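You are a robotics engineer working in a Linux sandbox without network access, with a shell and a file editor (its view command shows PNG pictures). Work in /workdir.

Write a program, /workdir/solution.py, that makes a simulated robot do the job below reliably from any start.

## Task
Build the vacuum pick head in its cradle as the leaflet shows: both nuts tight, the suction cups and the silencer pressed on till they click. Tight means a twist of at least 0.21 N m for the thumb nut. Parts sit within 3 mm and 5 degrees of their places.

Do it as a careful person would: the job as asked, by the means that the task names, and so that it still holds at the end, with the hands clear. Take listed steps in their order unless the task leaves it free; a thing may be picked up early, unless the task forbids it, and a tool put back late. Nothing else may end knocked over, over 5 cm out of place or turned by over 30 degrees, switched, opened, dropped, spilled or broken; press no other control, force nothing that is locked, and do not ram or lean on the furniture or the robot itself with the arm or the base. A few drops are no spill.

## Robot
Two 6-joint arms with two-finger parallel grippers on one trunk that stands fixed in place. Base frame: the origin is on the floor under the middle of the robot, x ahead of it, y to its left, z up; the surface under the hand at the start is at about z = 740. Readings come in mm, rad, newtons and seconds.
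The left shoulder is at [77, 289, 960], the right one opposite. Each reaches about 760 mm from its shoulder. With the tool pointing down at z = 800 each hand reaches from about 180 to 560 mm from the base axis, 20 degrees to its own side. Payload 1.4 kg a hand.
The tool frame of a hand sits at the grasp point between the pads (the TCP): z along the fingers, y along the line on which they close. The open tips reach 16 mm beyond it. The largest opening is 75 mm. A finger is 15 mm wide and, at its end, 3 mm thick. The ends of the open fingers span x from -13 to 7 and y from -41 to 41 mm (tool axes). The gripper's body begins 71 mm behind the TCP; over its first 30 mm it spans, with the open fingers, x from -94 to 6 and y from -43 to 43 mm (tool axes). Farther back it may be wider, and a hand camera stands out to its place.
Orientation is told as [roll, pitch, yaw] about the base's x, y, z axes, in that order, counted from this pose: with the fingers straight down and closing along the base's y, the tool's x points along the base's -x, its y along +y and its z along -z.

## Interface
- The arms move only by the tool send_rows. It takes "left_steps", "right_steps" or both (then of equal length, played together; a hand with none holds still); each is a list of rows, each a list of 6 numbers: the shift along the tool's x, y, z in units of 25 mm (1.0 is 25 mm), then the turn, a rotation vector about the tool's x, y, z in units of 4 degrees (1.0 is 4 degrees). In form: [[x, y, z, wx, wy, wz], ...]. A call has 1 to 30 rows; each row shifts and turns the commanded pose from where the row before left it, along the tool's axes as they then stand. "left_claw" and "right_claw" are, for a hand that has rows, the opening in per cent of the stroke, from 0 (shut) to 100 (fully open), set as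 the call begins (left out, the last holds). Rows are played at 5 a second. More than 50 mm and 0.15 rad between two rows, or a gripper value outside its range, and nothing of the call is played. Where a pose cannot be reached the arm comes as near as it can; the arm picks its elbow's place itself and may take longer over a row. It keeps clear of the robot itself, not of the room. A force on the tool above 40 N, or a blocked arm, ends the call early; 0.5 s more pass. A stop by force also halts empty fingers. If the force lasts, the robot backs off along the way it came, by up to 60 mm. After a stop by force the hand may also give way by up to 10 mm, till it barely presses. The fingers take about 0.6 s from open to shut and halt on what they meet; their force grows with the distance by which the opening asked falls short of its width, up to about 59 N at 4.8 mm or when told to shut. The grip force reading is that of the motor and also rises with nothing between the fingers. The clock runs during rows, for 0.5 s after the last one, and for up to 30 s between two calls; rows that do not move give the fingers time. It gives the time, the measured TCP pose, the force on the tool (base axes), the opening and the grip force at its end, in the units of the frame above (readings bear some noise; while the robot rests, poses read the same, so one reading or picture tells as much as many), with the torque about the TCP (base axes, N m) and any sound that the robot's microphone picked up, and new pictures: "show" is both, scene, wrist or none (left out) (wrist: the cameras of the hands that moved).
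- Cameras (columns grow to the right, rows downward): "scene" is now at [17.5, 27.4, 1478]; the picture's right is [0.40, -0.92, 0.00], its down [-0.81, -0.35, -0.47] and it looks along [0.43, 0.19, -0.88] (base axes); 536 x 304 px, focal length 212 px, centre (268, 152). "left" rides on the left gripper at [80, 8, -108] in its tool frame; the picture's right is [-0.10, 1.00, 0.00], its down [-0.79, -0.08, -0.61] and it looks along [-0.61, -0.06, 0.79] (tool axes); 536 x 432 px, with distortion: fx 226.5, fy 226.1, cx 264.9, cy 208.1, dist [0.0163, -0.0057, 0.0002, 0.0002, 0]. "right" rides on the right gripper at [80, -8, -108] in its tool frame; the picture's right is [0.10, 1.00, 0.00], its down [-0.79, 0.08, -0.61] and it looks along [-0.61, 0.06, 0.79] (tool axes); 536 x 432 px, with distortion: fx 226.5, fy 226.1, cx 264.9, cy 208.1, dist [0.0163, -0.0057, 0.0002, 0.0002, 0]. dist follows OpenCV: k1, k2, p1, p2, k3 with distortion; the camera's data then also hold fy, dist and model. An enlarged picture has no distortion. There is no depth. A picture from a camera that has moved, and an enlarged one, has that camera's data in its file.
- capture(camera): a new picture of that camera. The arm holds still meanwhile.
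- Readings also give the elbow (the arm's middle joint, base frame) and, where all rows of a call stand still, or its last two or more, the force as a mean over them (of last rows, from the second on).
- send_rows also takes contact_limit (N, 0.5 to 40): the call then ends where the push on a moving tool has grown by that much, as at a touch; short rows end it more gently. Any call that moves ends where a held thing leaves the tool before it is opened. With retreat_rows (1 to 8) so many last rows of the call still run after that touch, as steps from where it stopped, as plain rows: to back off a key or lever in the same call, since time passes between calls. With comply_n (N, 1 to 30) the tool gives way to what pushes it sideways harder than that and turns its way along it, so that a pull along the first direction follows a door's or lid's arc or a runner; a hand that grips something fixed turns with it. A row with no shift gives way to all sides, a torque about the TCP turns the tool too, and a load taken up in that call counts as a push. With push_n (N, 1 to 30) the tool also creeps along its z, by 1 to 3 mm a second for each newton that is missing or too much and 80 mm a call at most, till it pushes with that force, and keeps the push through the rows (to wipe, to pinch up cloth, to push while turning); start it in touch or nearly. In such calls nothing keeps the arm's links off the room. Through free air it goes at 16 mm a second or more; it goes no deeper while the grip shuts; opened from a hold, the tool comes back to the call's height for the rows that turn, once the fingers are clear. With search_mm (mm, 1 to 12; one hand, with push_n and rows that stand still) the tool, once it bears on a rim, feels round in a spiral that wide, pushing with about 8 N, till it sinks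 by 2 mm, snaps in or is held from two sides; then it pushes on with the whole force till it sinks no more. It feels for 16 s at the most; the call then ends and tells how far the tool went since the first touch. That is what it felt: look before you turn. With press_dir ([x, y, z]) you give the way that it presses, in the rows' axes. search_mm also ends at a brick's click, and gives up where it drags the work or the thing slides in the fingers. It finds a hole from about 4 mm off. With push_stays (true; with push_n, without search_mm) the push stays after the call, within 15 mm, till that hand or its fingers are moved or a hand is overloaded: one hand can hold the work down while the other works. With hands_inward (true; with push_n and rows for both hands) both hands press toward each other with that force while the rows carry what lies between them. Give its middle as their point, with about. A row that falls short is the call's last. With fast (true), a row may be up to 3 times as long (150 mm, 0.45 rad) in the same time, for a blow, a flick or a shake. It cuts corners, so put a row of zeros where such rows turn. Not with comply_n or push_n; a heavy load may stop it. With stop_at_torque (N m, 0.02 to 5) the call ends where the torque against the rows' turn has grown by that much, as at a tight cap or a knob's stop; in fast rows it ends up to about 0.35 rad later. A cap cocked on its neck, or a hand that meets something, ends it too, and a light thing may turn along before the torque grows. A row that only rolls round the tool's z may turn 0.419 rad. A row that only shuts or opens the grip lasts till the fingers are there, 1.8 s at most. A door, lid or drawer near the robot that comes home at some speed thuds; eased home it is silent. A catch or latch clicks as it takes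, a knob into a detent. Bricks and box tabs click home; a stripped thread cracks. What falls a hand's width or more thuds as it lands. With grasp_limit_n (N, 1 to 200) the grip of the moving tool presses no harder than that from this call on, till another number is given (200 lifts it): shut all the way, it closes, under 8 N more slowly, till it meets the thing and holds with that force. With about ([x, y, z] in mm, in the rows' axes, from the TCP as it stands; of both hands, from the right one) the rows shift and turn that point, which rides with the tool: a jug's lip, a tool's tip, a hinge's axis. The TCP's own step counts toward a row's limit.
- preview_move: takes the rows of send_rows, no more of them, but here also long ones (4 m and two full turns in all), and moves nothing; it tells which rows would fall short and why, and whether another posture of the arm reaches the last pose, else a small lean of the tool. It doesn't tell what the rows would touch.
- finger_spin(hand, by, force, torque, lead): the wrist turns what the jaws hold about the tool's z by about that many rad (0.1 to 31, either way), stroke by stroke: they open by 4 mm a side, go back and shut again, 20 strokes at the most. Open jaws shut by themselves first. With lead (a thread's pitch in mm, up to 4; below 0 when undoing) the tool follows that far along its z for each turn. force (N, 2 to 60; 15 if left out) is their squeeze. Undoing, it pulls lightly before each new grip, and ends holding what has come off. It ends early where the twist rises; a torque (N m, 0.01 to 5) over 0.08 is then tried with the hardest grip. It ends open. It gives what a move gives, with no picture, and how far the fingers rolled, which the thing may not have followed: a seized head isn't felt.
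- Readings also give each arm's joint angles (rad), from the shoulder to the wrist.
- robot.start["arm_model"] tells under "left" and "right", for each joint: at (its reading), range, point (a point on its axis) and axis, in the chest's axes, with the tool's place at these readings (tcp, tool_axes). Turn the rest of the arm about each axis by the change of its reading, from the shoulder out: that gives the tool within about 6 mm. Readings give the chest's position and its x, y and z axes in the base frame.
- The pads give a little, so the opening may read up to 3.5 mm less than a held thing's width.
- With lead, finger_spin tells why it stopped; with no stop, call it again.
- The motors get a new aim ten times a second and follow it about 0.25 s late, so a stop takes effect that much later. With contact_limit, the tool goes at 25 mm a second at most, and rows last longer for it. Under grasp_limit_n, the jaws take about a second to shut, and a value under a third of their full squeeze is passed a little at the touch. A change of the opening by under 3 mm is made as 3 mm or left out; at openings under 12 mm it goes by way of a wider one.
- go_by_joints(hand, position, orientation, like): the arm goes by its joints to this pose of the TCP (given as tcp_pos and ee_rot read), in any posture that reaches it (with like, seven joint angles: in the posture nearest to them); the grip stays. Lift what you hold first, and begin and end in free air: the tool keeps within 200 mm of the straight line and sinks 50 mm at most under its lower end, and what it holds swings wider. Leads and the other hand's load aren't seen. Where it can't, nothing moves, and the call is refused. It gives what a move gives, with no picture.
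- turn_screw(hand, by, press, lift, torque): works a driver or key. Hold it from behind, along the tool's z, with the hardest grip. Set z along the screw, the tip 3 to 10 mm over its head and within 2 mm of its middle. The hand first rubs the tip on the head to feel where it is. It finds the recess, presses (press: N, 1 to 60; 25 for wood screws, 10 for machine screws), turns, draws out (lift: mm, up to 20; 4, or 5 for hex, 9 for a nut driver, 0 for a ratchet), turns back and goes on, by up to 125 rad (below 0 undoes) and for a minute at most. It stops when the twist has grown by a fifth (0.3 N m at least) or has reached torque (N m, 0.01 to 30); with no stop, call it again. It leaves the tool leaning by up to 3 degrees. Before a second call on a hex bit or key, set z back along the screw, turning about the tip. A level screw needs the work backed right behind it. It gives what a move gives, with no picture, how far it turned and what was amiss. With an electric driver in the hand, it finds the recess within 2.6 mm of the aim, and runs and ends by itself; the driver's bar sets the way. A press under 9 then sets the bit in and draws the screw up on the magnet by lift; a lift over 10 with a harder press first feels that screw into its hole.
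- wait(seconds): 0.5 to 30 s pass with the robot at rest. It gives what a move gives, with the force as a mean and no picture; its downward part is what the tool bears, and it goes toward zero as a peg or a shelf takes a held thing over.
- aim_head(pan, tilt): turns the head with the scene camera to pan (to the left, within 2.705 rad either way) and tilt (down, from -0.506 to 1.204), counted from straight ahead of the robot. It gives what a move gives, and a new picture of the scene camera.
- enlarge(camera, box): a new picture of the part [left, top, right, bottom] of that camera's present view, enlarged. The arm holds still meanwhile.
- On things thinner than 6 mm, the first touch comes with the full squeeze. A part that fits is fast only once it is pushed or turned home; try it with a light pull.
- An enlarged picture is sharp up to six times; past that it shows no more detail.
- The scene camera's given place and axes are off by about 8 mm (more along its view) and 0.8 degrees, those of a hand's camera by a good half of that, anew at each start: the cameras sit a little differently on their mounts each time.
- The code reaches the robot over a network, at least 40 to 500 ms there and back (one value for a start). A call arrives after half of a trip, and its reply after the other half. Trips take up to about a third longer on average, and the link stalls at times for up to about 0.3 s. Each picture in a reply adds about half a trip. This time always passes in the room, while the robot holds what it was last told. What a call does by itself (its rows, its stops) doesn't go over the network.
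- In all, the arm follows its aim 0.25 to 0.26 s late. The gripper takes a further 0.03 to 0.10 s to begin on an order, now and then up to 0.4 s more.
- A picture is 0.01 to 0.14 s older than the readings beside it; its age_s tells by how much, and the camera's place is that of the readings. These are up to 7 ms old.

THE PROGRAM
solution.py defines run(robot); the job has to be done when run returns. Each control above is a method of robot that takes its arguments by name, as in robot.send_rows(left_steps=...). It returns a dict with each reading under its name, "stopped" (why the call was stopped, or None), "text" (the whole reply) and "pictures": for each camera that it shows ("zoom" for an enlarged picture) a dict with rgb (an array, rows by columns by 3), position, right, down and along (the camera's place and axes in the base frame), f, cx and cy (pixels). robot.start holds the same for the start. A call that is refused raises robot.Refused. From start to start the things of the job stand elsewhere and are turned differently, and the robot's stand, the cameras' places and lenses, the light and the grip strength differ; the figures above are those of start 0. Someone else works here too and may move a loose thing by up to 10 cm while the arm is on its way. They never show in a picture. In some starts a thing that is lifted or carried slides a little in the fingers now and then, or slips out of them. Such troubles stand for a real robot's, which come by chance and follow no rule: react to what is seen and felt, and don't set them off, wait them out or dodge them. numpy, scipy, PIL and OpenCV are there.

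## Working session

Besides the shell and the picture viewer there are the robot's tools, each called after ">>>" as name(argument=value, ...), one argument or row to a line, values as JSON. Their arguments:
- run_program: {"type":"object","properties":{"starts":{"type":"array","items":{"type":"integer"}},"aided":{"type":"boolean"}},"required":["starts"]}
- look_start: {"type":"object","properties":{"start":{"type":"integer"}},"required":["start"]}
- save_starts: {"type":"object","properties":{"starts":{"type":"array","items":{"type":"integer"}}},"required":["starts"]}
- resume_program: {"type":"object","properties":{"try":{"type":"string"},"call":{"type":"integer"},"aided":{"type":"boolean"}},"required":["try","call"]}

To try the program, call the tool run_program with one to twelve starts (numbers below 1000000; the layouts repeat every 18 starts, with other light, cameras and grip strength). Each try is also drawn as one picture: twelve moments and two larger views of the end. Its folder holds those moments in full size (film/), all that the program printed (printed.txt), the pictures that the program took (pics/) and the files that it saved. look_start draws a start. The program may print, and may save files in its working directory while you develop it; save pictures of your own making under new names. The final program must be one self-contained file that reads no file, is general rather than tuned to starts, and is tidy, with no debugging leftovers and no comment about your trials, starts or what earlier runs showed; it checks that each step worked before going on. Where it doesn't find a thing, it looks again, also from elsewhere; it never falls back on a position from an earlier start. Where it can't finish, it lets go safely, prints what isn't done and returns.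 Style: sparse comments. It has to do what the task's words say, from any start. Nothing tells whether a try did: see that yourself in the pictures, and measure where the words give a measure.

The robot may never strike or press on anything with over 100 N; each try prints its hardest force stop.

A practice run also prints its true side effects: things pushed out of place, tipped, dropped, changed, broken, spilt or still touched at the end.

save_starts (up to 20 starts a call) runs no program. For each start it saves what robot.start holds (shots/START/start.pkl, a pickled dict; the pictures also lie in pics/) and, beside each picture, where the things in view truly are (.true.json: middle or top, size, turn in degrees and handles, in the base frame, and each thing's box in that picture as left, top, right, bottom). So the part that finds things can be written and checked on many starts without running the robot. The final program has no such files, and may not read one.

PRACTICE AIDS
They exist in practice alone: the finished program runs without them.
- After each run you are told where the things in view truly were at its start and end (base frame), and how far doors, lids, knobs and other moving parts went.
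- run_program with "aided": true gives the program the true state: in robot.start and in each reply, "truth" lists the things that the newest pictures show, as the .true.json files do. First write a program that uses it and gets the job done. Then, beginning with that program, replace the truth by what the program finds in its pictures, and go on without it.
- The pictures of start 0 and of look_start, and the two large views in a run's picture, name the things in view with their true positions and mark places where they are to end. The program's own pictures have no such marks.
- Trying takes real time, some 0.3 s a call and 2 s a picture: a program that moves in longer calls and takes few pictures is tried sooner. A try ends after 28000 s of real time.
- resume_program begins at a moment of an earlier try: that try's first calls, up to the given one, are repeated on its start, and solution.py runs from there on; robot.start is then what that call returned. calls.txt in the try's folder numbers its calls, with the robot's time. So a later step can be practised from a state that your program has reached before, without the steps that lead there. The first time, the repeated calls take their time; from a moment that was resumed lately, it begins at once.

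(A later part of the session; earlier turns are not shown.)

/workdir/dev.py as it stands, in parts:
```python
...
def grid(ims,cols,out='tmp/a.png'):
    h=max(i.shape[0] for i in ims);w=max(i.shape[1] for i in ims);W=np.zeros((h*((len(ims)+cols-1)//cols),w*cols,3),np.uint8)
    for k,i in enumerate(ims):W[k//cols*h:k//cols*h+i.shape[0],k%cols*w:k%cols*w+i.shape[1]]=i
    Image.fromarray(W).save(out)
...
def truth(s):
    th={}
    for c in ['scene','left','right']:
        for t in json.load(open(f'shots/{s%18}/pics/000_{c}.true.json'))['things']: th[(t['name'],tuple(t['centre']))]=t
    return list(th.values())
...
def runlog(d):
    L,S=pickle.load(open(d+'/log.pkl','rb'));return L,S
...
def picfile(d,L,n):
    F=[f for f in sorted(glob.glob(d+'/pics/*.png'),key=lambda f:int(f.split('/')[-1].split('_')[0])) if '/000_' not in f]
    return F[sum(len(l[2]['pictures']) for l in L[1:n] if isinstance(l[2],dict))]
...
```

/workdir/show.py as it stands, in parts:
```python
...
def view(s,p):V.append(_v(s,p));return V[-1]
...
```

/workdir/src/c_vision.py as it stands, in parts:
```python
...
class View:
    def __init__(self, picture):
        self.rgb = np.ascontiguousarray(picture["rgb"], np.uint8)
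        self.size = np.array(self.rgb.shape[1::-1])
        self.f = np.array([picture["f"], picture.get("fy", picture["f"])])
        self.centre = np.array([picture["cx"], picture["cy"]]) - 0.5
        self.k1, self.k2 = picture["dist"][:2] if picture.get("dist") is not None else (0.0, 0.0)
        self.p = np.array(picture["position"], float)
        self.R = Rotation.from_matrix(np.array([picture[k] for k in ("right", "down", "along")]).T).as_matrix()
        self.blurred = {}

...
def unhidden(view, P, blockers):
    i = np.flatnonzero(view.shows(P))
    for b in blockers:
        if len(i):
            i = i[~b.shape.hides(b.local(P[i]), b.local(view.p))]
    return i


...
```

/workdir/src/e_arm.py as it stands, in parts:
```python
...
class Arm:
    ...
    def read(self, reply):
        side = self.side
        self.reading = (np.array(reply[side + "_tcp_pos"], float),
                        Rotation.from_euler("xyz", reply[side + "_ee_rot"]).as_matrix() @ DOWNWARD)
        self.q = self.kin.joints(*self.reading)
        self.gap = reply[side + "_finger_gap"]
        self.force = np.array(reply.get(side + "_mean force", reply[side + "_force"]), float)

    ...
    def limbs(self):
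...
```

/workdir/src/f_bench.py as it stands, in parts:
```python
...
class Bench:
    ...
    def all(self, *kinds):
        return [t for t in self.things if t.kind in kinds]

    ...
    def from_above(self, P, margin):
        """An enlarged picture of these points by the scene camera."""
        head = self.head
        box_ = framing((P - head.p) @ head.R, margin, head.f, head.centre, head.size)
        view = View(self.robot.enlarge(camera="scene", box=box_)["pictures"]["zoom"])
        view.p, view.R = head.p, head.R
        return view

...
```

```bash
cd /workdir && cat src/g_job.py exp.py harness.py mk.sh lg.sh
```

```text
# ---------------------------------------------------------------- handling parts

# height of the pinch on the part, its depth along the fingers, the part's width there, the squeeze, the greatest pitch
GRIPS = {"bar": (18, 8, 30, 200, 30), "manifold": (14, 8, 44, 200, 30), "plate": (4, 11, 44, 200, 30),
         "filter": (7.5, 13.5, 14, 15, 20), "stem": (30, 8, 10, 25, 30), "cartridge": (32, 10, 12, 25, 30),
         "nut": (11, 11, 30, 20, 20), "silencer": (16, 8, 16, 30, 30), "cup": (17, 8, 20, 30, 30)}
WEIGHTS = {"bar": 3.0, "manifold": 3.5, "plate": 1.5}


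class Grip:
    """A way to hold a part: the fingers pitched against its axis, pinching at a point of it."""

    def __init__(self, kind, pitch):
        self.pitch = pitch
        height, self.depth, self.width, self.force, _ = GRIPS[kind]
        self.point = height * UP
        self.gap = max(self.width, 2 * SHAPES[kind].hi[1] * (kind != "bar")) + 14

    def hand(self, thing, azimuth):
        R = thing.R @ about(UP, azimuth) @ about(EY, -self.pitch) @ DOWNWARD
        return thing.world(self.point) - self.depth * R[..., 2], R


class Handling(Bench):
    def stances(self, arm, thing, grip, gap, lift, ignore):
        """Costs and poses of the hand for all the sides from which it could hold the thing so."""
        azimuths = np.array([0, np.pi]) if thing.kind in LONG else np.arange(36) * 10 * DEG
        p, R = grip.hand(thing, azimuths)
        q = arm.solve(p, R)
        above = q + arm.kin.joints(p + lift * UP, R) - arm.kin.joints(p, R)
        margin = np.minimum(arm.kin.margin(q), arm.kin.margin(above))
        cost = 12 * np.maximum(0.25 - margin, 0) + 0.25 * q[:, 5] ** 2 + 0.5 * (q[:, 4] - np.pi / 2) ** 2 + 4 * np.abs(R[:, 2, 1])
        cost[(margin < 0.04) | (R[:, 2, 2] > -0.3)] = np.inf
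        i = np.flatnonzero(np.isfinite(cost))
        if len(i):
            points = hand_skin(gap)
            need = np.clip(0.08 * norm(points - grip.depth * UP), 1.5, 8)
            d = self.distance((points @ R[i].transpose(0, 2, 1) + p[i, None]).reshape(-1, 3), ignore).reshape(len(i), -1)
            room = (d / need).min(1)
            cost[i] += np.where(room < 0.5, np.inf, 0.8 * np.maximum(2.5 - room, 0) ** 2)
        return cost, p, R

    def stance(self, arm, thing, grip, gap, lift, ignore):
        cost, p, R = self.stances(arm, thing, grip, gap, lift, ignore)
        k = cost.argmin()
        return cost[k], p[k], R[k]

    def transfer(self, thing, goals, pitches, arms):
        """The cheapest (cost, arm, grip, goal) to bring a thing to one of the goals."""
        best = np.inf, None, None, None
        for arm in arms:
            for pitch in sorted(pitches, key=abs):
                grip = Grip(thing.kind, pitch * DEG)
                cost = 4 * grip.pitch ** 2
                if cost < best[0]:
                    cost += self.stance(arm, thing, grip, grip.gap, self.lift(thing), [thing])[0]
                for goal in goals:
                    if cost < best[0]:
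                        total = cost + self.stance(arm, goal, grip, grip.width + 8, self.lift(thing), [thing])[0]
                        if total < best[0]:
                            best = total, arm, grip, goal
        return best

    def lift(self, thing):
        return 55 if thing.kind in LONG else 35

    def look(self, arm, thing):
        """Fits a thing on the bench to a close picture."""
        blockers = self.blockers()
        if thing.kind in LONG:
            view = arm.picture()
            free = Freedom([thing], thing.middle, [4, 4, 2, 0.03, 0.02, 0.03], thing.R)
            return refine([view], [thing], blockers, [free], 4, 6)
        view = arm.close_up(thing.world(thing.shape.corners), 10)
        free = loose(thing, rise=1.0)
        snap(view, [thing], blockers, free, [8, 8, 0, 0, 0, 0], 1.0)
        return refine([view], [thing], blockers, [free], 1.5, 5)

    def inspect(self, arm, view=None):
        """Fits the held thing to a close picture."""
        thing, (p, R) = arm.held, arm.pose()
        view = view or (arm.picture() if thing.kind in LONG else arm.close_up(thing.world(thing.shape.corners), 8))
        free = Freedom([thing], p + 10 * R[:, 2], [1.5, 0.5, 1.5, 0.01, 0.08, 0.01], R)
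        match = refine([view], [thing], self.blockers(), [free], 2.5, 6)
        arm.hold(thing)
        return match

    def pick(self, arm, thing, grip):
        self.use(arm)
        lift = self.lift(thing)
        _, p, R = self.stance(arm, thing, grip, grip.gap, lift, [thing])
        self.travel(arm, arm.solve(p + (lift + 10) * UP, R), grip.gap)
        self.locate(arm)
        before = thing.copy()
        if self.look(arm, thing) < 0.55:
            raise Failed(f"the {thing.kind} is not where it was")
        if thing.kind in LONG:
            p, R = thing.world(before.local(p)), thing.R @ before.R.T @ R
        else:
            p = p + thing.world(grip.point) - before.world(grip.point)
        arm.reach(p + (min(thing.height - grip.point[2], 20) + 20 - grip.depth) * UP, R, 2.0, slack=3)
        arm.reach(p, R, 1.2, 100 if thing.kind in LONG else 25)
        arm.fingers(0, grip.force)
        if not grip.width - 6 < arm.gap < grip.width + 3:
            raise Failed(f"the {thing.kind} was missed")
        p, R = arm.pose()
        arm.hold(thing)
        pinch = arm.grip[0] + arm.grip[1] @ grip.point
        side = arm.grip[1][:, 1] * np.sign(arm.grip[1][1, 1]) if thing.kind in LONG else unit(EY - arm.grip[1][:, 2] * arm.grip[1][1, 2])
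        Q = swing(side, EY) @ arm.grip[1]
        arm.grip = pinch * [1, 0, 1] - Q @ grip.point, Q
        arm.load = WEIGHTS.get(thing.kind, 0.0)
        arm.glide(arm.line(p + lift * UP, R, 10))
        self.inspect(arm)

    def sight(self, arm, goal, first=False):
        """Sees the held thing together with the work, and so where the one stands to the other."""
        thing, (p, R) = arm.held, arm.pose()
        hand = hand_parts(p, R, arm.gap)
        slip = Freedom([thing], p + 10 * R[:, 2], [1.5, 0.5, 1.5, 0.01, 0.08, 0.01], R)
        if thing.kind in LONG:
            views = [arm.close_up(thing.world(lattice([-140, 70], [-45, 45], [-30, 20])), 5),
                     self.from_above(np.vstack([t.world(t.shape.corners) for t in (thing, self.built[0])]), 4)]
            free = Freedom([views[0], thing] + hand, p, [5, 5, 2, 0.006, 0.006, 0.01], goal.R)
            freedoms = [free, slip, Freedom(views[1:], goal.p, [2, 2, 6, 0.002, 0.002, 0.004])]
            blockers = hand + arm.limbs() + self.all("stand")
            if first:
                snap(views[1], [thing], blockers, free, [12, 0, 0, 0, 0, 0], 0.7)
        else:
            views = [arm.close_up(np.vstack([thing.world(thing.shape.corners), goal.p]), 16)]
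            free = Freedom([views[0], thing] + hand, p, [1.5, 1.5, 1.0, 0.003, 0.003, 0.005])
            freedoms, blockers = [free, slip], hand
        seen = refine(views, self.built + [thing], blockers, freedoms, 2.0, 6)
        arm.grip = hand[2].local(thing.p), hand[2].R.T @ thing.R
        if seen > 0.5:
            arm.learn(hand[2], free.doubt)
        arm.carry()
        return thing.match, seen

    def hand_for(self, arm, goal, R):
        """The hand's pose near orientation R that gives the held thing this pose."""
        offset, Q = arm.grip
        if goal.kind in LONG:
            R = max((goal.R @ about(UP, a) @ Q.T for a in (0, np.pi)), key=lambda S: (S * R).sum())
        else:
            R = swing(R @ Q[:, 2], goal.axis) @ R
        return goal.p - R @ offset, R

    def bring(self, arm, goal, grip, height, tolerance=1.0):
        """Holds the thing this high over its goal."""
        thing = arm.held
        lever = 100 if thing.kind in LONG else 25
        R = self.stance(arm, goal, grip, grip.width + 8, self.lift(thing), [thing])[2]
        p, R = self.hand_for(arm, goal, R)
        self.travel(arm, arm.solve(p + (height + 14) * UP, R), speed=0.6)
        self.locate(arm)
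        self.sight(arm, goal, True)
        for _ in range(2):
            p, R = self.hand_for(arm, goal, R)
            arm.reach(p + height * UP, R, tolerance, lever, 4, 2, slack=4)
            self.sight(arm, goal)
            if self.miss(thing, goal) < 1.5 * tolerance:
                break
        return R

    def miss(self, thing, goal):
        ends = [[-118, 0, 0], [118, 0, 0]] if thing.kind in LONG else [[0, 0, 0]]
        return norm(flat(np.abs(goal.local(thing.world(ends))) - np.abs(ends))).max()

    def insert(self, arm, goal, R, depth, force=5.0, within=1.2):
        """Feeds the held thing down by this depth to its goal; lifts it and lines it up anew if it lands on a rim."""
        thing, misses, stalls = arm.held, 0, 0
        while misses < 6 and stalls < 5:
            p, R = self.hand_for(arm, goal, R)
            before = thing.p[2] - goal.p[2]
            way = arm.line(p + max(-1, depth - 3 if before > depth - 2 else before - (2 if stalls else 10)) * UP, R, 3)
            push = force + 2.5 * stalls
            way += arm.bearing(way[-1], [push / 2, push])
            if stalls:
                p, S = arm.kin.pose(way[-1])
                rock = np.array([[1, 0, 0], [0, 1, 0], [-1, 0, 0], [0, -1, 0]] * 2 + [[0, 0, 0]]) * (1 + stalls) * DEG
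                way += list(arm.kin.joints(p, turn(rock) @ S))
            arm.play(way)
            left = thing.p[2] - goal.p[2]
            print('   fed', short(goal.local(thing.p)), short(thing), short(arm.force), [l for l in text().split('\n') if 'sound' in l or 'click' in l])
            if left > depth - 2 and left > within:
                misses += 1
                arm.play(arm.bearing(arm.q, [push / 2, 0]) + arm.line(arm.pose()[0] + 5 * UP, R, 3))
                self.sight(arm, goal)
            elif left < within or before - left < 2:
                self.sight(arm, goal)
                if thing.p[2] - goal.p[2] < within:
                    return True
                stalls += 1
            else:
                stalls = 0
        return False

    def release(self, arm, grip, goal):
        thing, (p, R) = arm.held, arm.pose()
        arm.held, arm.load = None, 0.0
        arm.play(arm.paced([arm.q], 0.5))
        arm.fingers(grip.width + 9)
        thing.p, thing.R = goal.p, goal.R
        arm.glide(arm.line(p + 30 * UP, R, 10))
def brief():print('   |',' | '.join(l for l in text().split('\n') if not l.startswith(('right_','chest','head','left_el','left_joint','truth'))))
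def job(robot):
    b=Handling(robot);b.survey();print([short(t) for t in b.things])
    cr=b.all('cradle')[0];b.built=[cr]
    def at(kind,x,z):return Thing(kind,cr.world([x,0,z]),cr.R)
    x=118 if norm(cr.world([118,0,0])-b.left.kin.base)<norm(cr.world([-118,0,0])-b.left.kin.base) else -118
    steps=[(at('bar',0,16),6),(at('manifold',0,38),50),(at('filter',38,58),4),(at('stem',38,50.5),11.5),(at('plate',0,62),37.5),(at('cup',38,90.5),9),(at('nut',x,70),18)]
    for goal,depth in steps:
        SNAPS.append(('step',len(robot.log),dumps((b,goal,depth))))
        pitches=range(-GRIPS[goal.kind][4],GRIPS[goal.kind][4]+1,10) if goal.kind!='nut' else [0]
        (c,arm,grip,_),thing=min(((b.transfer(t,[goal],pitches,[b.left]),t) for t in b.all(goal.kind) if t not in b.built),key=lambda o:o[0][0])
        b.pick(arm,thing,grip);R=b.bring(arm,goal,grip,depth+2.5)
        if goal.kind in('cup','nut'):
            p,R=b.hand_for(arm,goal,R);way=arm.line(p+(depth-4)*UP,R,3);arm.play(way+arm.bearing(way[-1],[2,4]));brief();b.sight(arm,goal)
        if goal.kind=='cup':
            for F in (8,12,16,20,24,28):
                arm.play(arm.bearing(arm.solve(p+3*UP,R),[F-2,F]));print(F,short(goal.local(thing.p)),short(thing));brief()
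            b.sight(arm,goal)
        elif goal.kind=='nut':
            arm.play(arm.bearing(arm.q,[2]))
            for k in range(4):
                arm.take(robot.finger_spin(hand='left',by=6.3 if k==0 else 31,lead=1.25,torque=0.3));brief();arm.held=None
                v=arm.close_up(thing.world(thing.shape.corners),15);f=Freedom([thing],thing.p,[2,2,5,.02,.02,.01]);snap(v,[thing],b.blockers(),f,[3,3,8,0,0,0],1);refine([v],[thing],b.blockers(),[f]);print(short(goal.local(thing.p)),thing.match)
                if arm.stopped:break
            return
        elif not b.insert(arm,goal,R,depth):print('NOT SEATED');return
        if goal.kind=='filter':goal.p[2]-=17.5
        b.release(arm,grip,goal);b.built.append(thing);b.locate(arm)
def run(robot):
    traces();harness(robot,job)


import pickle,time,traceback,sys,io,base64,zlib
np.set_printoptions(suppress=True,linewidth=200,precision=2)
class Logged:
    def __init__(s,r):s.r=r;s.start=r.start;s.Refused=r.Refused;s.log=[None]
    def __getattr__(s,name):
        def call(**k):
            try:r=getattr(s.r,name)(**k)
            except s.Refused as e:s.log.append((name,k,str(e)));raise
            d=dict(r);d['pictures']={c:{a:b for a,b in p.items() if a!='rgb'} for c,p in (r.get('pictures') or {}).items()}
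            s.log.append((name,k,d));return r
        return call
class Pk(pickle.Pickler):
    def persistent_id(s,o):
        if isinstance(o,Logged):return 'robot'
        if isinstance(o,Shape):return 'S'+[k for k,v in SHAPES.items() if v is o][0]
        if isinstance(o,type) and globals().get(o.__name__) is o and o.__name__ not in('Rotation','ConvexHull'):return 'C'+o.__name__
def dumps(o):
    f=io.BytesIO();Pk(f).dump(o);return f.getvalue()
def loads(b,robot):
    u=pickle.Unpickler(io.BytesIO(b));u.persistent_load=lambda k:robot if k=='robot' else SHAPES[k[1:]] if k[0]=='S' else globals()[k[1:]]
    return u.load()
SNAPS=[];DEPTH=[0];ROBOT=[None];T0=time.time()
def short(x):
    if isinstance(x,(float,np.floating)):return f'{x:.2f}'
    if isinstance(x,(tuple,list)):return '('+' '.join(map(short,x[:6]))+')'
    if isinstance(x,Thing):return f'{x.kind}{x.p.round(1).tolist()}'.replace(' ','')+(f'/{np.degrees(np.arccos(min(1,x.axis[2]))):.1f}' if x.axis[2]<.9999 else '')
    if isinstance(x,Arm):return x.side[0].upper()
    if isinstance(x,View):return f'v{getattr(x,"score",0):.2f}'
    if isinstance(x,Grip):return f'g{np.degrees(x.pitch):.0f}'
    if isinstance(x,np.ndarray):return str(x.round(1).tolist()).replace(' ','') if x.size<7 else 'R'
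    return '' if x is None or isinstance(x,dict) else str(x)[:40]
def trace(cls,name,snap=False,extra=None):
    f=getattr(cls,name)
    def g(self,*a,**k):
        n=len(ROBOT[0].log);t=time.process_time()
        if snap and not any(isinstance(x,View) for x in a):SNAPS.append((name,n,dumps((self,a,k))))
        DEPTH[0]+=1;r='!'
        try:r=f(self,*a,**k);return r
        except Exception as e:r='!'+str(e);raise
        finally:
            DEPTH[0]-=1;t=time.process_time()-t
            try:x=extra(self,*a) if extra else ''
            except Exception:x='?'
            print(' '*DEPTH[0]+f'{n}-{len(ROBOT[0].log)-1}',name,short(a),'->',r if isinstance(r,str) else short(r),x,f'{t:.0f}s' if t>2 else '',flush=True)
    setattr(cls,name,g)
def text(k=-1):
    return ROBOT[0].log[k][2]['text']
def harness(robot,f):
    ROBOT[0]=r=Logged(robot)
    try:f(r)
    except Exception:traceback.print_exc(file=sys.stdout)
    pickle.dump((r.log,SNAPS),open('log.pkl','wb'));print('real',round(time.time()-T0),'cpu',round(time.process_time()));print(' '*3000)
def traces():
    for n in('locate','look','inspect','pick','bring','release','insert','transfer','travel'):trace(Handling,n,True)
    trace(Handling,'sight',True,lambda s,a,g,*_:f'off {short(g.local(a.held.p))} miss {s.miss(a.held,g):.2f} grip {short(a.grip[0])} {short(a.grip[1][:,2]*57.3)}')
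    trace(Arm,'reach',False,lambda s,p,R,*a:short(s.pose()[0]-p))
    trace(Arm,'fingers',False,lambda s,*a:s.gap)
cat /workdir/src/*.py /workdir/harness.py /workdir/${1:-exp.py} > /workdir/solution.py; python -m py_compile /workdir/solution.py
grep -Ev "^ *$| travel |inspect \(. v| fingers | transfer |^\['stand${3:+|$3}" runs/${1%_*}_start${1#*_}/printed.txt | sed 's/ -> / >/; s/ R / /g' | cut -c1-${W:-190} | sed -n "${2:-1,\$}p"
```

```bash
cd /workdir && cat dev.py show.py t25.py t26.py; ls runs
```

```text
import glob,json,pickle,sys,time,os
from PIL import Image
for _f in sorted(glob.glob('/workdir/src/[a-z]_*.py')): exec(compile(open(_f).read(),_f,'exec'))
np.set_printoptions(suppress=True,linewidth=200,precision=3)
def picture(f):
    f=f[:-4] if f.endswith('.png') else f
    d=json.load(open(f+'.json'));d['rgb']=np.array(Image.open(f+'.png').convert('RGB'));return d
def load(f): return View(picture(f))
def rpy(r): return Rotation.from_euler('xyz',r).as_matrix()@DOWNWARD
def draw(view,things,blockers=(),k=1,spacing=4,col=(255,0,255)):
    im=cv2.resize(view.rgb,None,fx=k,fy=k,interpolation=cv2.INTER_CUBIC if k>=1 else cv2.INTER_AREA)
    if things:
      for u,v in view.project(outline(view,things,blockers,spacing/k)[0]): cv2.circle(im,(int(((u+.5)*k-.5)*16),int(((v+.5)*k-.5)*16)),7,col,-1,cv2.LINE_AA,4)
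    return im
def grid(ims,cols,out='tmp/a.png'):
    h=max(i.shape[0] for i in ims);w=max(i.shape[1] for i in ims);W=np.zeros((h*((len(ims)+cols-1)//cols),w*cols,3),np.uint8)
    for k,i in enumerate(ims):W[k//cols*h:k//cols*h+i.shape[0],k%cols*w:k%cols*w+i.shape[1]]=i
    Image.fromarray(W).save(out)
def label(im,s):
    im=np.ascontiguousarray(im);cv2.putText(im,str(s),(4,16),0,0.55,(255,0,0),2);return im
def truth(s):
    th={}
    for c in ['scene','left','right']:
        for t in json.load(open(f'shots/{s%18}/pics/000_{c}.true.json'))['things']: th[(t['name'],tuple(t['centre']))]=t
    return list(th.values())
NAMES={'build cradle':'cradle','carrier bar':'bar','vacuum manifold':'manifold','clamp plate':'plate','bronze filter':'filter','cup stem':'stem','venturi cartridge':'cartridge','suction cup':'cup','thumb nut':'nut','silencer':'silencer'}
def rundir(s): return sorted(glob.glob(f'runs/*_start{s}'))[-1]
def fitshape(kind,make,x,cases,iters=4,reach=0.8,free=None,prior=0.5,quiet=False):
    """cases: (views,things,blockers,freedom_maker). Joint fit of shape parameters with poses eliminated."""
    x=np.array(x,float);free=list(range(len(x))) if free is None else free
    for it in range(iters):
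        S=make(x);Sd=[make(x+1e-4*np.eye(len(x))[k]) for k in free];SHAPES[kind]=S;n=len(free);A=np.eye(n)*prior;b=np.zeros(n);ms=[]
        for views,things,blockers,fr in cases:
            for t in things:t.shape=SHAPES[t.kind]
            F=fr() if callable(fr) else fr
            ms.append(refine(views,things,blockers,F,reach,2));Js=[];es=[]
            for v in views:
                for t in things:
                    eye=t.local(v.p);P0,T=t.shape.edges(eye);P=t.world(P0);i=unhidden(v,P,list(things)+list(blockers));i=i[norm(T[i])>0]
                    if not len(i):continue
                    P=P[i];T=T[i]@t.R.T;uv,nn=normals(v,P,unit(T));sc=np.median(v.scale(P));L=max(2,reach*sc);s,g=nearest_edges(v,uv,nn,L)
                    G=np.stack([((v.project(P+0.01*e)-uv)*nn).sum(1)*100 for e in np.eye(3)],1);J=np.zeros((len(P),n))
                    if t.kind==kind:
                        for k,Sk in enumerate(Sd):
                            Q=Sk.edges(eye)[0]
                            if len(Q)==len(P0):J[:,k]=(((Q-P0)[i]@t.R.T)*G).sum(1)*1e4
                    J=np.hstack([J]+[((t in f.members)-(v in f.members))*np.c_[G,np.cross(P-f.centre,G)]@f.basis for f in F])
                    w=np.sqrt(g/(g+4)*(g>1.5)*np.minimum(1,norm(T)*sc/3))/(1+(s/(0.5*L))**2)/np.hypot(.6,.25*sc);Js.append(J*w[:,None]);es.append(s*w)
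            if not Js:continue
            J=np.vstack(Js);e=np.concatenate(es);H=J.T@J;h=J.T@e;h[n:]-=np.concatenate([f.used for f in F]);K=H[:n,n:]@np.linalg.inv(H[n:,n:]+np.eye(len(h)-n))
            A+=H[:n,:n]-K@H[n:,:n];b+=h[:n]-K@h[n:]
        x[free]+=np.linalg.solve(A,b)
    SHAPES[kind]=make(x)
    for c in cases:
        for t in c[1]:t.shape=SHAPES[t.kind]
    if not quiet:print(kind,x.round(2).tolist(),'sd',np.sqrt(np.diag(np.linalg.inv(A))).round(2),'match',np.round([np.min(ms),np.mean(ms)],2))
    return x
def mosaic_of(d):
    d=d+'/pics/';sc=sorted(glob.glob(d+'*_scene.png'))
    sc=[f for f in sc if all(os.path.exists(d+f"{int(f.split('/')[-1][:3])+k:03d}_zoom.png") for k in range(1,10))][0]
    n=int(sc.split('/')[-1][:3]);w=load(sc)
    return w,stitch(w,[load(d+f'{n+k:03d}_zoom') for k in range(1,10)],(170,-560),(900,760))
exec(open('/workdir/harness.py').read());np.set_printoptions(precision=3)
def runlog(d):
    L,S=pickle.load(open(d+'/log.pkl','rb'));return L,S
class Replay:
    class Refused(Exception):pass
    def __init__(s,d,L,n):s.d=d;s.L=L;s.n=n;s.views=[]
    def __getattr__(s,name):
        def call(**k):
            nm,_,r=s.L[s.n];assert nm==name,(s.n,nm,name);r=dict(r)
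            r['pictures']={c:dict(p,rgb=np.array(Image.open(picfile(s.d,s.L,s.n)).convert('RGB'))) for c,p in r['pictures'].items()};s.n+=1;return r
        return call
def picfile(d,L,n):
    F=[f for f in sorted(glob.glob(d+'/pics/*.png'),key=lambda f:int(f.split('/')[-1].split('_')[0])) if '/000_' not in f]
    return F[sum(len(l[2]['pictures']) for l in L[1:n] if isinstance(l[2],dict))]
def snapat(d,name,n,LS={}):
    if d not in LS:LS[d]=runlog(d)
    L,S=LS[d];r=Replay(d,L,n)
    return loads([s for s in S if s[0]==name and s[1]==n][-1][2],r)
"""show.py rundir n [n...]: re-run the vision step that began at call n, with overlay. n suffixed r: raw"""
from dev import *
d=glob.glob('runs/'+sys.argv[1].replace('_','_start'))[0];L,S=runlog(d);ims=[]
V=[];_v=Arm.view
def view(s,p):V.append(_v(s,p));return V[-1]
Arm.view=view;K=float(os.environ.get("K",1));_f=Bench.from_above
def fa(s,*a):V.append(_f(s,*a));return V[-1]
Bench.from_above=fa
for a in sys.argv[2:]:
    n=int(a.strip("r"));V.clear()
    names=[s[0] for s in S if s[1]==n and s[0] in('locate','look','inspect','sight','check','verify')]
    if a.endswith('r') or not names:ims.append(label(np.array(Image.open(picfile(d,L,n)).convert('RGB')),n));continue
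    b,args,k=snapat(d,names[-1],n);r=getattr(b,names[-1])(*args,**k);print(n,names[-1],short(args),short(r))
    for v in V:ims.append(label(draw(v,[t for t in b.things if t.kind!="stand"],b.blockers(),k=K,spacing=6),n))
grid(ims,min(3,len(ims)) if len(ims)!=4 else 2)
from dev import *
import dev,inspect as I
cases=[];_r=refine
def rf(v,t,b,f,*a):
    for k in (4,2):m=_r(v,t,b,f,k,5)
    cases.append((v,t,b,f));print(f'{m:.2f}',end=' ');return m
dev.refine=rf
for d in ('runs/016_start9','runs/016_start2'):
    L,S=runlog(d)
    for nm,n,_ in [s for s in S if s[0]=='sight'][:8]:
        b,a,k=snapat(d,nm,n);b.sight(*a);print(n,short(a[1].local(a[0].held.p)),short(a[0].grip[0]),[f.used.round(1).tolist() for f in cases[-1][3][::2]])
dev.refine=_r
xs={k:[p.default for p in I.signature(f).parameters.values()] for k,f in(('bar',bar_shape),('cradle',cradle_shape))}
for it in range(2):
  for k,f in(('bar',bar_shape),('cradle',cradle_shape)):xs[k]=fitshape(k,lambda x:f(*x),xs[k],cases,iters=2)
from dev import *
import dev
cases=[];_r=refine
def rf(v,t,b,f,*a):
    for k in (4,2):m=_r(v,t,b,f,k,5)
    cases.append((v,t,b,f));return m
dev.refine=rf
ims=[]
for d,n in (('runs/016_start9',56),('runs/016_start2',62)):
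    b,a,k=snapat(d,'sight',n);b.sight(*a);V,T,B,F=cases[-1];g=a[1]
    print('both',g.local(T[1].p),np.degrees(turn_of(T[1].R@g.R.T@about(UP,np.pi*(T[1].R[:,0]@g.R[:,0]<0)))))
    ims.append(draw(V[0],T,B,k=1.7,spacing=8))
    f=[Freedom([T[1]],T[1].p,[5,5,5,.03,.03,.03]),Freedom([V[1]],g.p,[3,3,10,.02,.02,.02])]
    for k in(3,1.5):m=_r(V[1:],T,B,f,k,6)
    print('scene',m,g.local(T[1].p),np.degrees(turn_of(T[1].R@g.R.T@about(UP,np.pi*(T[1].R[:,0]@g.R[:,0]<0)))),f[1].used,np.sqrt(np.diag(f[0].doubt)))
    ims.append(draw(V[1],T,B,k=2,spacing=8))
grid(ims,2)
002_start1
003_start12
004_start17
005_start12
005_start17
006_start12
006_start17
007_start16
007_start17
007_start2
007_start8
008_start12
009_start18
009_start19
009_start20
009_start21
009_start22
009_start23
009_start24
009_start25
009_start26
009_start27
009_start28
009_start29
010_start30
010_start31
010_start32
010_start33
010_start34
010_start35
011_start12
012_start4
012_start6
013_start0
013_start2
014_start0
014_start2
015_start1
015_start19
016_start0
016_start2
016_start9
```

```bash
cd /workdir && export OMP_NUM_THREADS=1 OPENBLAS_NUM_THREADS=1 && python - <<'E'
import re
def sub(f,a,b):
    s=open(f).read();assert a in s,(f,a);open(f,'w').write(s.replace(a,b))
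sub('src/c_vision.py','self.blurred = {}','self.blurred, self.screens = {}, []')
sub('src/c_vision.py','    for b in blockers:\n        if len(i):','    for b in list(blockers) + view.screens:\n        if len(i):')
sub('src/f_bench.py','        view.p, view.R = head.p, head.R\n','        view.p, view.R, view.screens = head.p, head.R, self.left.limbs() + self.right.limbs()\n')
sub('src/g_job.py','hand + arm.limbs() + self.all("stand")','hand + self.all("stand")')
E
python t26.py; python t25.py
```

```text
both [5.659 0.229 4.399] [0.582 0.036 0.272]
scene 0.8756073858114675 [ 3.013  3.433 11.429] [-0.85   1.552 -0.38 ] [-0.662 -0.563  0.461 -0.897  1.017 -0.364] [0.986 0.734 2.077 0.007 0.01  0.004]
both [ -2.485 -11.272   6.753] [ 0.194  1.553 -0.906]
scene 0.7377358490566037 [ -0.697 -13.787  11.601] [-0.481  1.477 -1.254] [-0.261 -0.155  0.154 -0.19   0.144 -0.089] [1.224 0.827 2.253 0.008 0.01  0.005]
0.85 29 [5.6,0.6,29.0] [1.2,-0.0,23.4] [[0.2, 0.1, -0.7, -1.6, 0.4, 0.2], [0.6, 0.7, -0.6, -0.9, -0.4, -0.2]]
0.83 32 [0.9,-1.3,5.5] [1.2,0.1,23.4] [[-0.1, -0.3, -1.3, -1.4, 0.0, -0.0], [0.0, 0.1, -0.1, -2.3, 0.8, -0.5]]
0.84 36 [1.5,-0.5,3.1] [1.3,0.1,23.4] [[0.2, -0.4, -1.9, -1.7, 0.4, 0.1], [0.6, 0.7, -0.6, -0.6, -0.7, -0.1]]
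0.84 40 [1.6,-0.6,4.3] [1.5,0.2,23.3] [[0.2, -0.3, -1.7, -1.6, 0.2, 0.0], [0.1, 0.1, -0.2, -2.3, 0.4, -0.5]]
0.82 44 [2.0,-0.9,4.7] [1.7,0.2,23.3] [[0.2, -0.4, -1.7, -1.9, 0.0, -0.1], [0.1, 0.1, -0.2, -2.6, 0.6, -0.5]]
0.85 48 [2.5,-0.8,4.4] [1.9,0.1,23.5] [[0.3, -0.4, -1.8, -1.7, 0.2, -0.1], [0.6, 0.7, -0.6, -0.6, -1.0, -0.1]]
0.84 52 [2.0,-0.5,4.6] [2.1,0.1,23.6] [[0.3, -0.3, -1.6, -1.9, -0.1, -0.0], [0.6, 0.7, -0.6, -0.5, -0.7, -0.0]]
0.84 56 [5.7,0.2,4.4] [2.1,0.1,23.5] [[0.3, -0.4, -1.7, -2.2, 0.0, 0.0], [0.6, 0.7, -0.6, -0.7, -0.8, 0.0]]
0.76 28 [2.8,-7.9,34.7] [-0.8,0.2,21.9] [[-0.2, -0.1, -0.7, 0.8, -0.5, 0.1], [0.9, 0.6, -0.6, -0.9, 0.4, -0.0]]
0.77 33 [-0.6,1.2,3.5] [0.0,0.2,25.2] [[-0.1, -0.1, -1.3, 1.7, 0.5, -0.3], [0.9, 0.6, -0.6, -0.8, 0.6, 0.0]]
0.82 38 [-1.4,-3.1,4.8] [-0.1,0.1,25.9] [[-0.3, -0.2, -1.0, 3.4, 0.3, -0.3], [0.7, 0.5, -0.5, -1.1, 0.2, -0.1]]
0.78 42 [-1.8,-7.3,6.9] [0.3,0.1,24.7] [[-0.1, -0.1, -1.0, 3.3, -0.2, -0.0], [0.6, 0.3, -0.4, -1.0, 0.8, 0.1]]
0.80 46 [-2.3,-10.3,8.6] [-0.1,0.2,25.4] [[-0.2, -0.1, -0.9, 1.9, 0.4, 0.0], [0.7, 0.3, -0.5, -1.1, 0.5, 0.0]]
0.77 50 [-2.4,-10.9,6.0] [-0.2,0.2,25.6] [[-0.2, -0.1, -0.8, 2.1, 0.4, 0.1], [0.8, 0.4, -0.5, -0.6, 0.1, 0.1]]
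0.79 54 [-1.9,-9.5,8.0] [-0.2,0.3,25.5] [[-0.2, 0.2, -1.0, 1.9, 0.3, 0.3], [0.7, 0.4, -0.5, -1.1, 0.2, -0.0]]
0.77 58 [-2.9,-13.1,8.7] [0.4,0.1,24.1] [[0.1, 0.1, -1.2, 3.5, 0.3, 0.1], [0.6, 0.3, -0.4, -0.8, 0.8, -0.0]]
bar [134.84, 14.8, 14.37, 21.91, 24.82, 6.1, 3.86, 2.87, 0.56] sd [0.03 0.01 0.07 0.06 0.02 0.09 0.01 0.04 1.41] match [0.72 0.81]
cradle [149.49, 44.52, 9.31, 100.22, 145.49, 25.58, 15.89, 135.72, 28.59, 34.31] sd [0.04 0.02 0.04 0.03 0.03 0.02 0.03 0.04 0.13 0.05] match [0.75 0.83]
bar [134.86, 14.79, 14.46, 22.01, 24.81, 6.25, 3.84, 2.95, 0.56] sd [0.03 0.01 0.06 0.05 0.02 0.09 0.01 0.04 1.41] match [0.77 0.86]
cradle [149.38, 44.49, 9.01, 100.17, 145.47, 25.72, 15.83, 135.66, 27.89, 33.72] sd [0.03 0.02 0.04 0.03 0.03 0.02 0.03 0.04 0.12 0.05] match [0.79 0.87]
```

View /workdir/tmp/a.png

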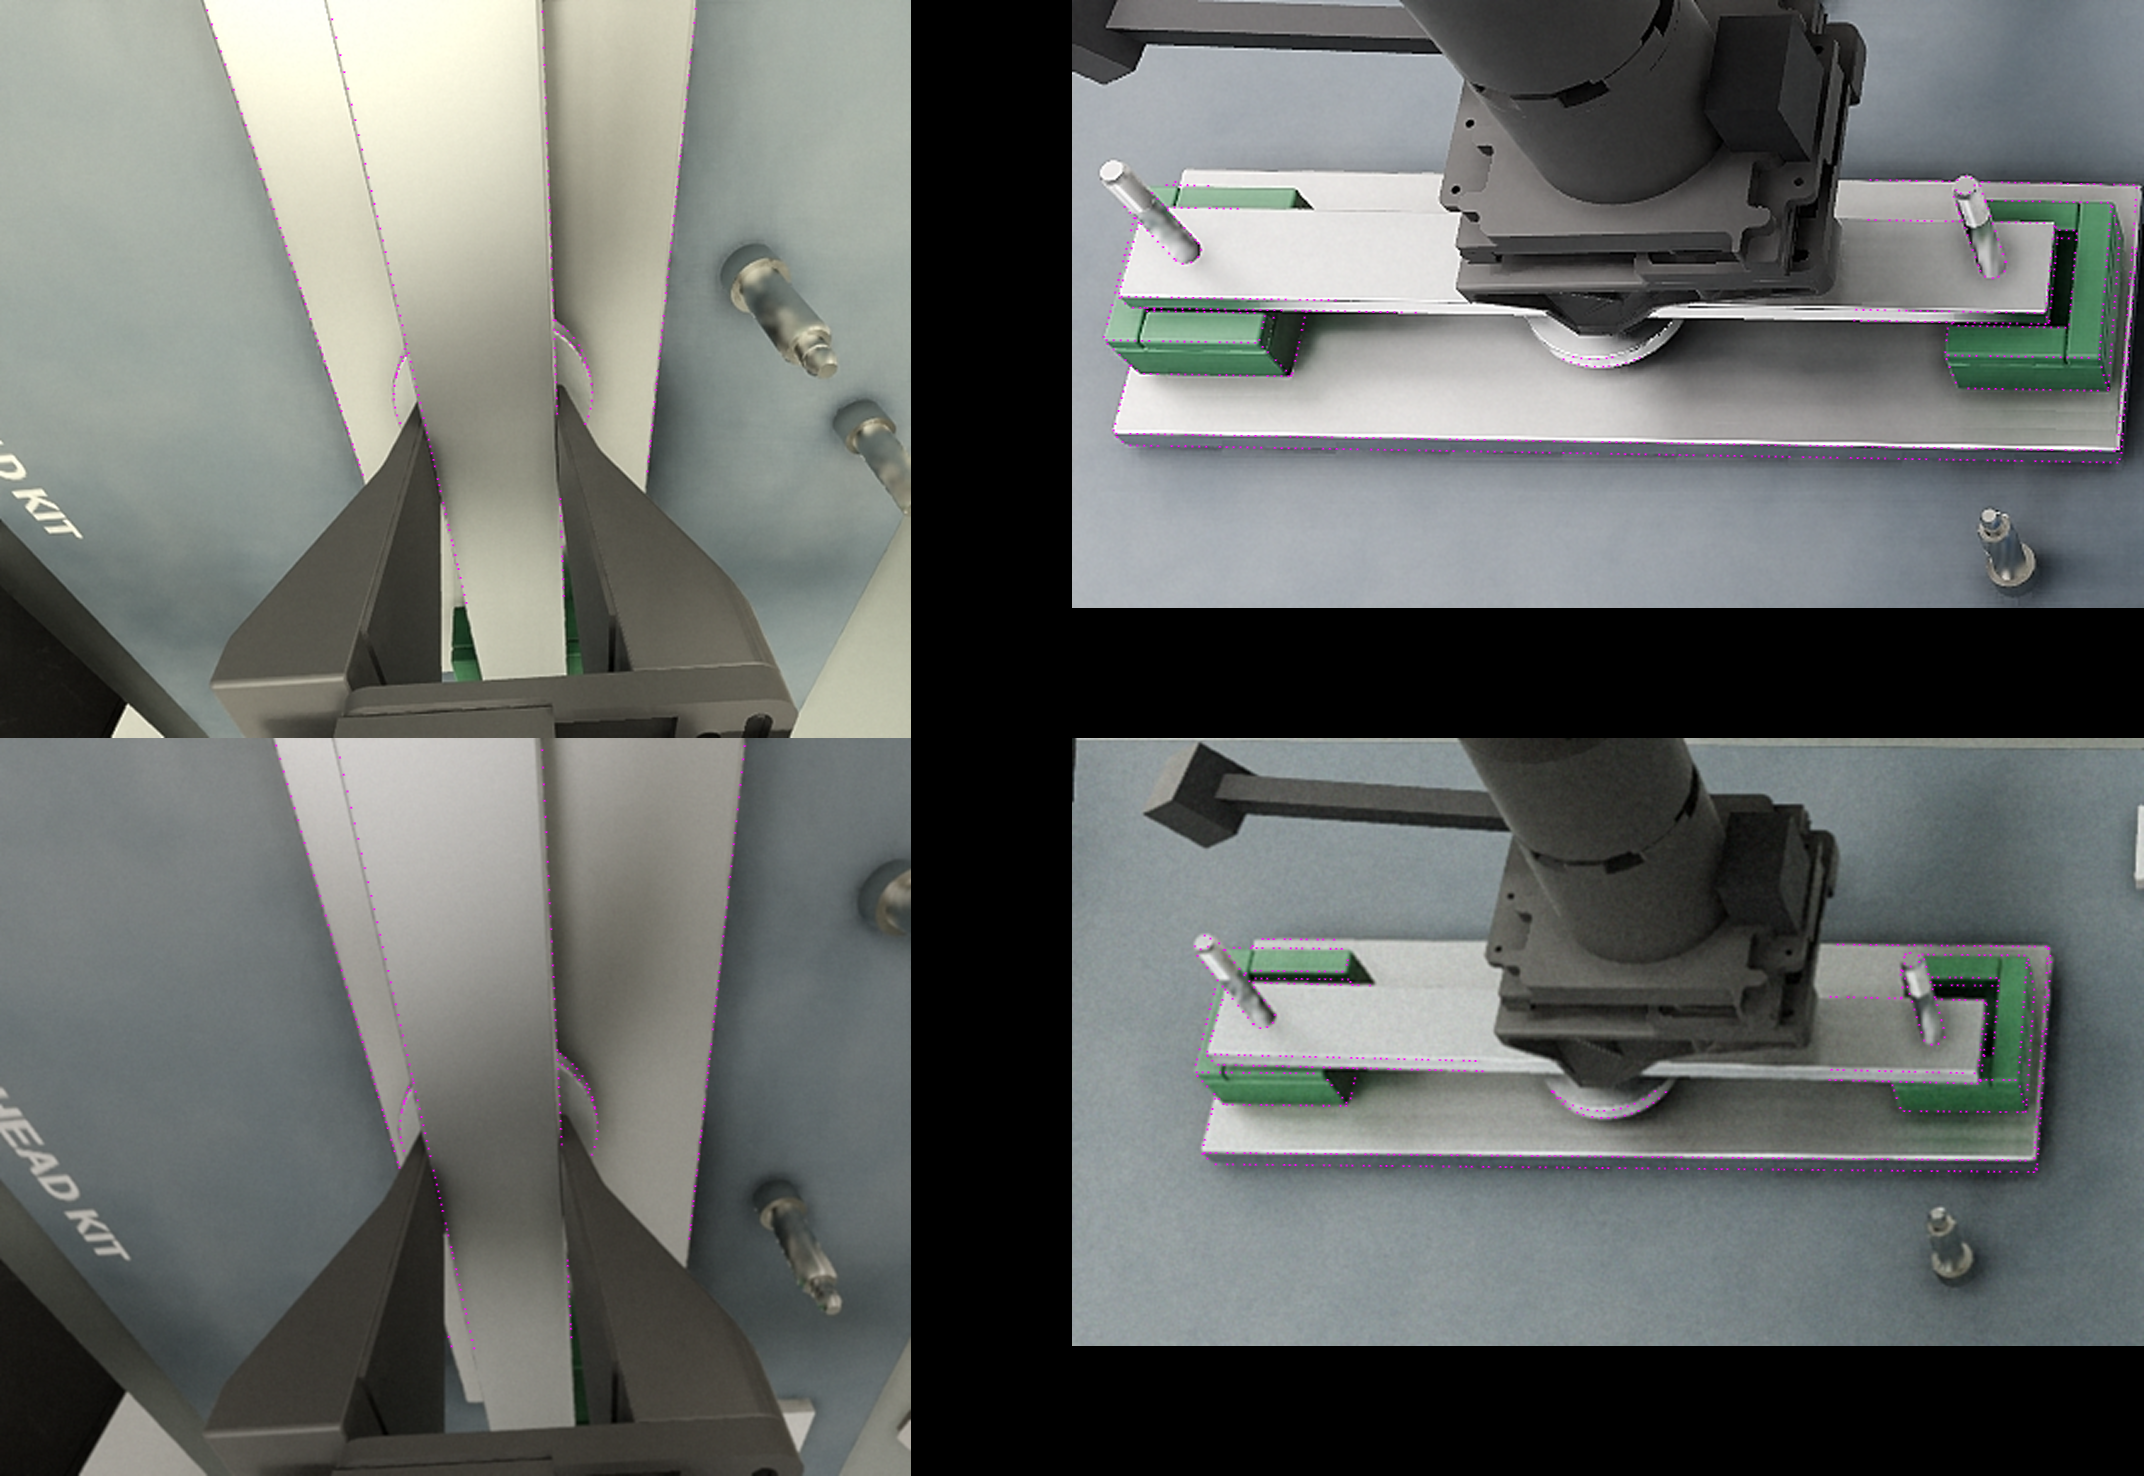

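```bash
cd /workdir && export OMP_NUM_THREADS=1 OPENBLAS_NUM_THREADS=1 && python - <<'E'
from dev import *
seen=set()
for t in truth(0):
    if t['name'] not in seen: seen.add(t['name']);print({k:v for k,v in t.items() if k!='box'})
d='runs/016_start9';L,S=runlog(d)
im=np.array(Image.open(picfile(d,L,57)).convert('RGB'))
grid([cv2.resize(im[80:260,400:536],None,fx=6,fy=6,interpolation=cv2.INTER_CUBIC),cv2.resize(im[70:250,0:136],None,fx=6,fy=6,interpolation=cv2.INTER_CUBIC)],2)
E
```

```text
{'name': 'build cradle', 'centre': [401.0, 290.0, 764.0], 'size': [300.0, 90.0, 36.0], 'yaw': -176.0, 'tilt': 0, 'foot_top_z': [746.0, 782.0]}
{'name': 'carrier bar', 'centre': [400.0, 405.0, 782.0], 'size': [270.0, 50.0, 72.0], 'yaw': 0.0, 'tilt': 0, 'foot_top_z': [746.0, 818.0]}
{'name': 'vacuum manifold', 'centre': [400.0, 480.0, 758.0], 'size': [270.0, 44.0, 24.0], 'yaw': 0.0, 'tilt': 0, 'foot_top_z': [746.0, 770.0]}
{'name': 'clamp plate', 'centre': [400.0, 555.0, 759.0], 'size': [270.0, 44.0, 8.0], 'yaw': 0.0, 'tilt': 0, 'foot_top_z': [755.0, 763.0]}
{'name': 'bronze filter', 'centre': [297.0, -184.0, 751.0], 'size': [14.0, 14.0, 10.0], 'yaw': -43.0, 'tilt': 0, 'foot_top_z': [746.0, 756.0]}
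{'name': 'cup stem', 'centre': [534.0, 110.0, 770.0], 'size': [14.0, 14.0, 49.0], 'yaw': -61.0, 'tilt': 0, 'foot_top_z': [746.0, 795.0]}
{'name': 'venturi cartridge', 'centre': [546.0, -142.0, 769.0], 'size': [18.0, 18.0, 47.0], 'yaw': -9.0, 'tilt': 0, 'foot_top_z': [746.0, 793.0]}
{'name': 'suction cup', 'centre': [332.0, 37.0, 758.0], 'size': [20.0, 20.0, 24.0], 'yaw': 96.0, 'tilt': 0, 'foot_top_z': [746.0, 770.0]}
```

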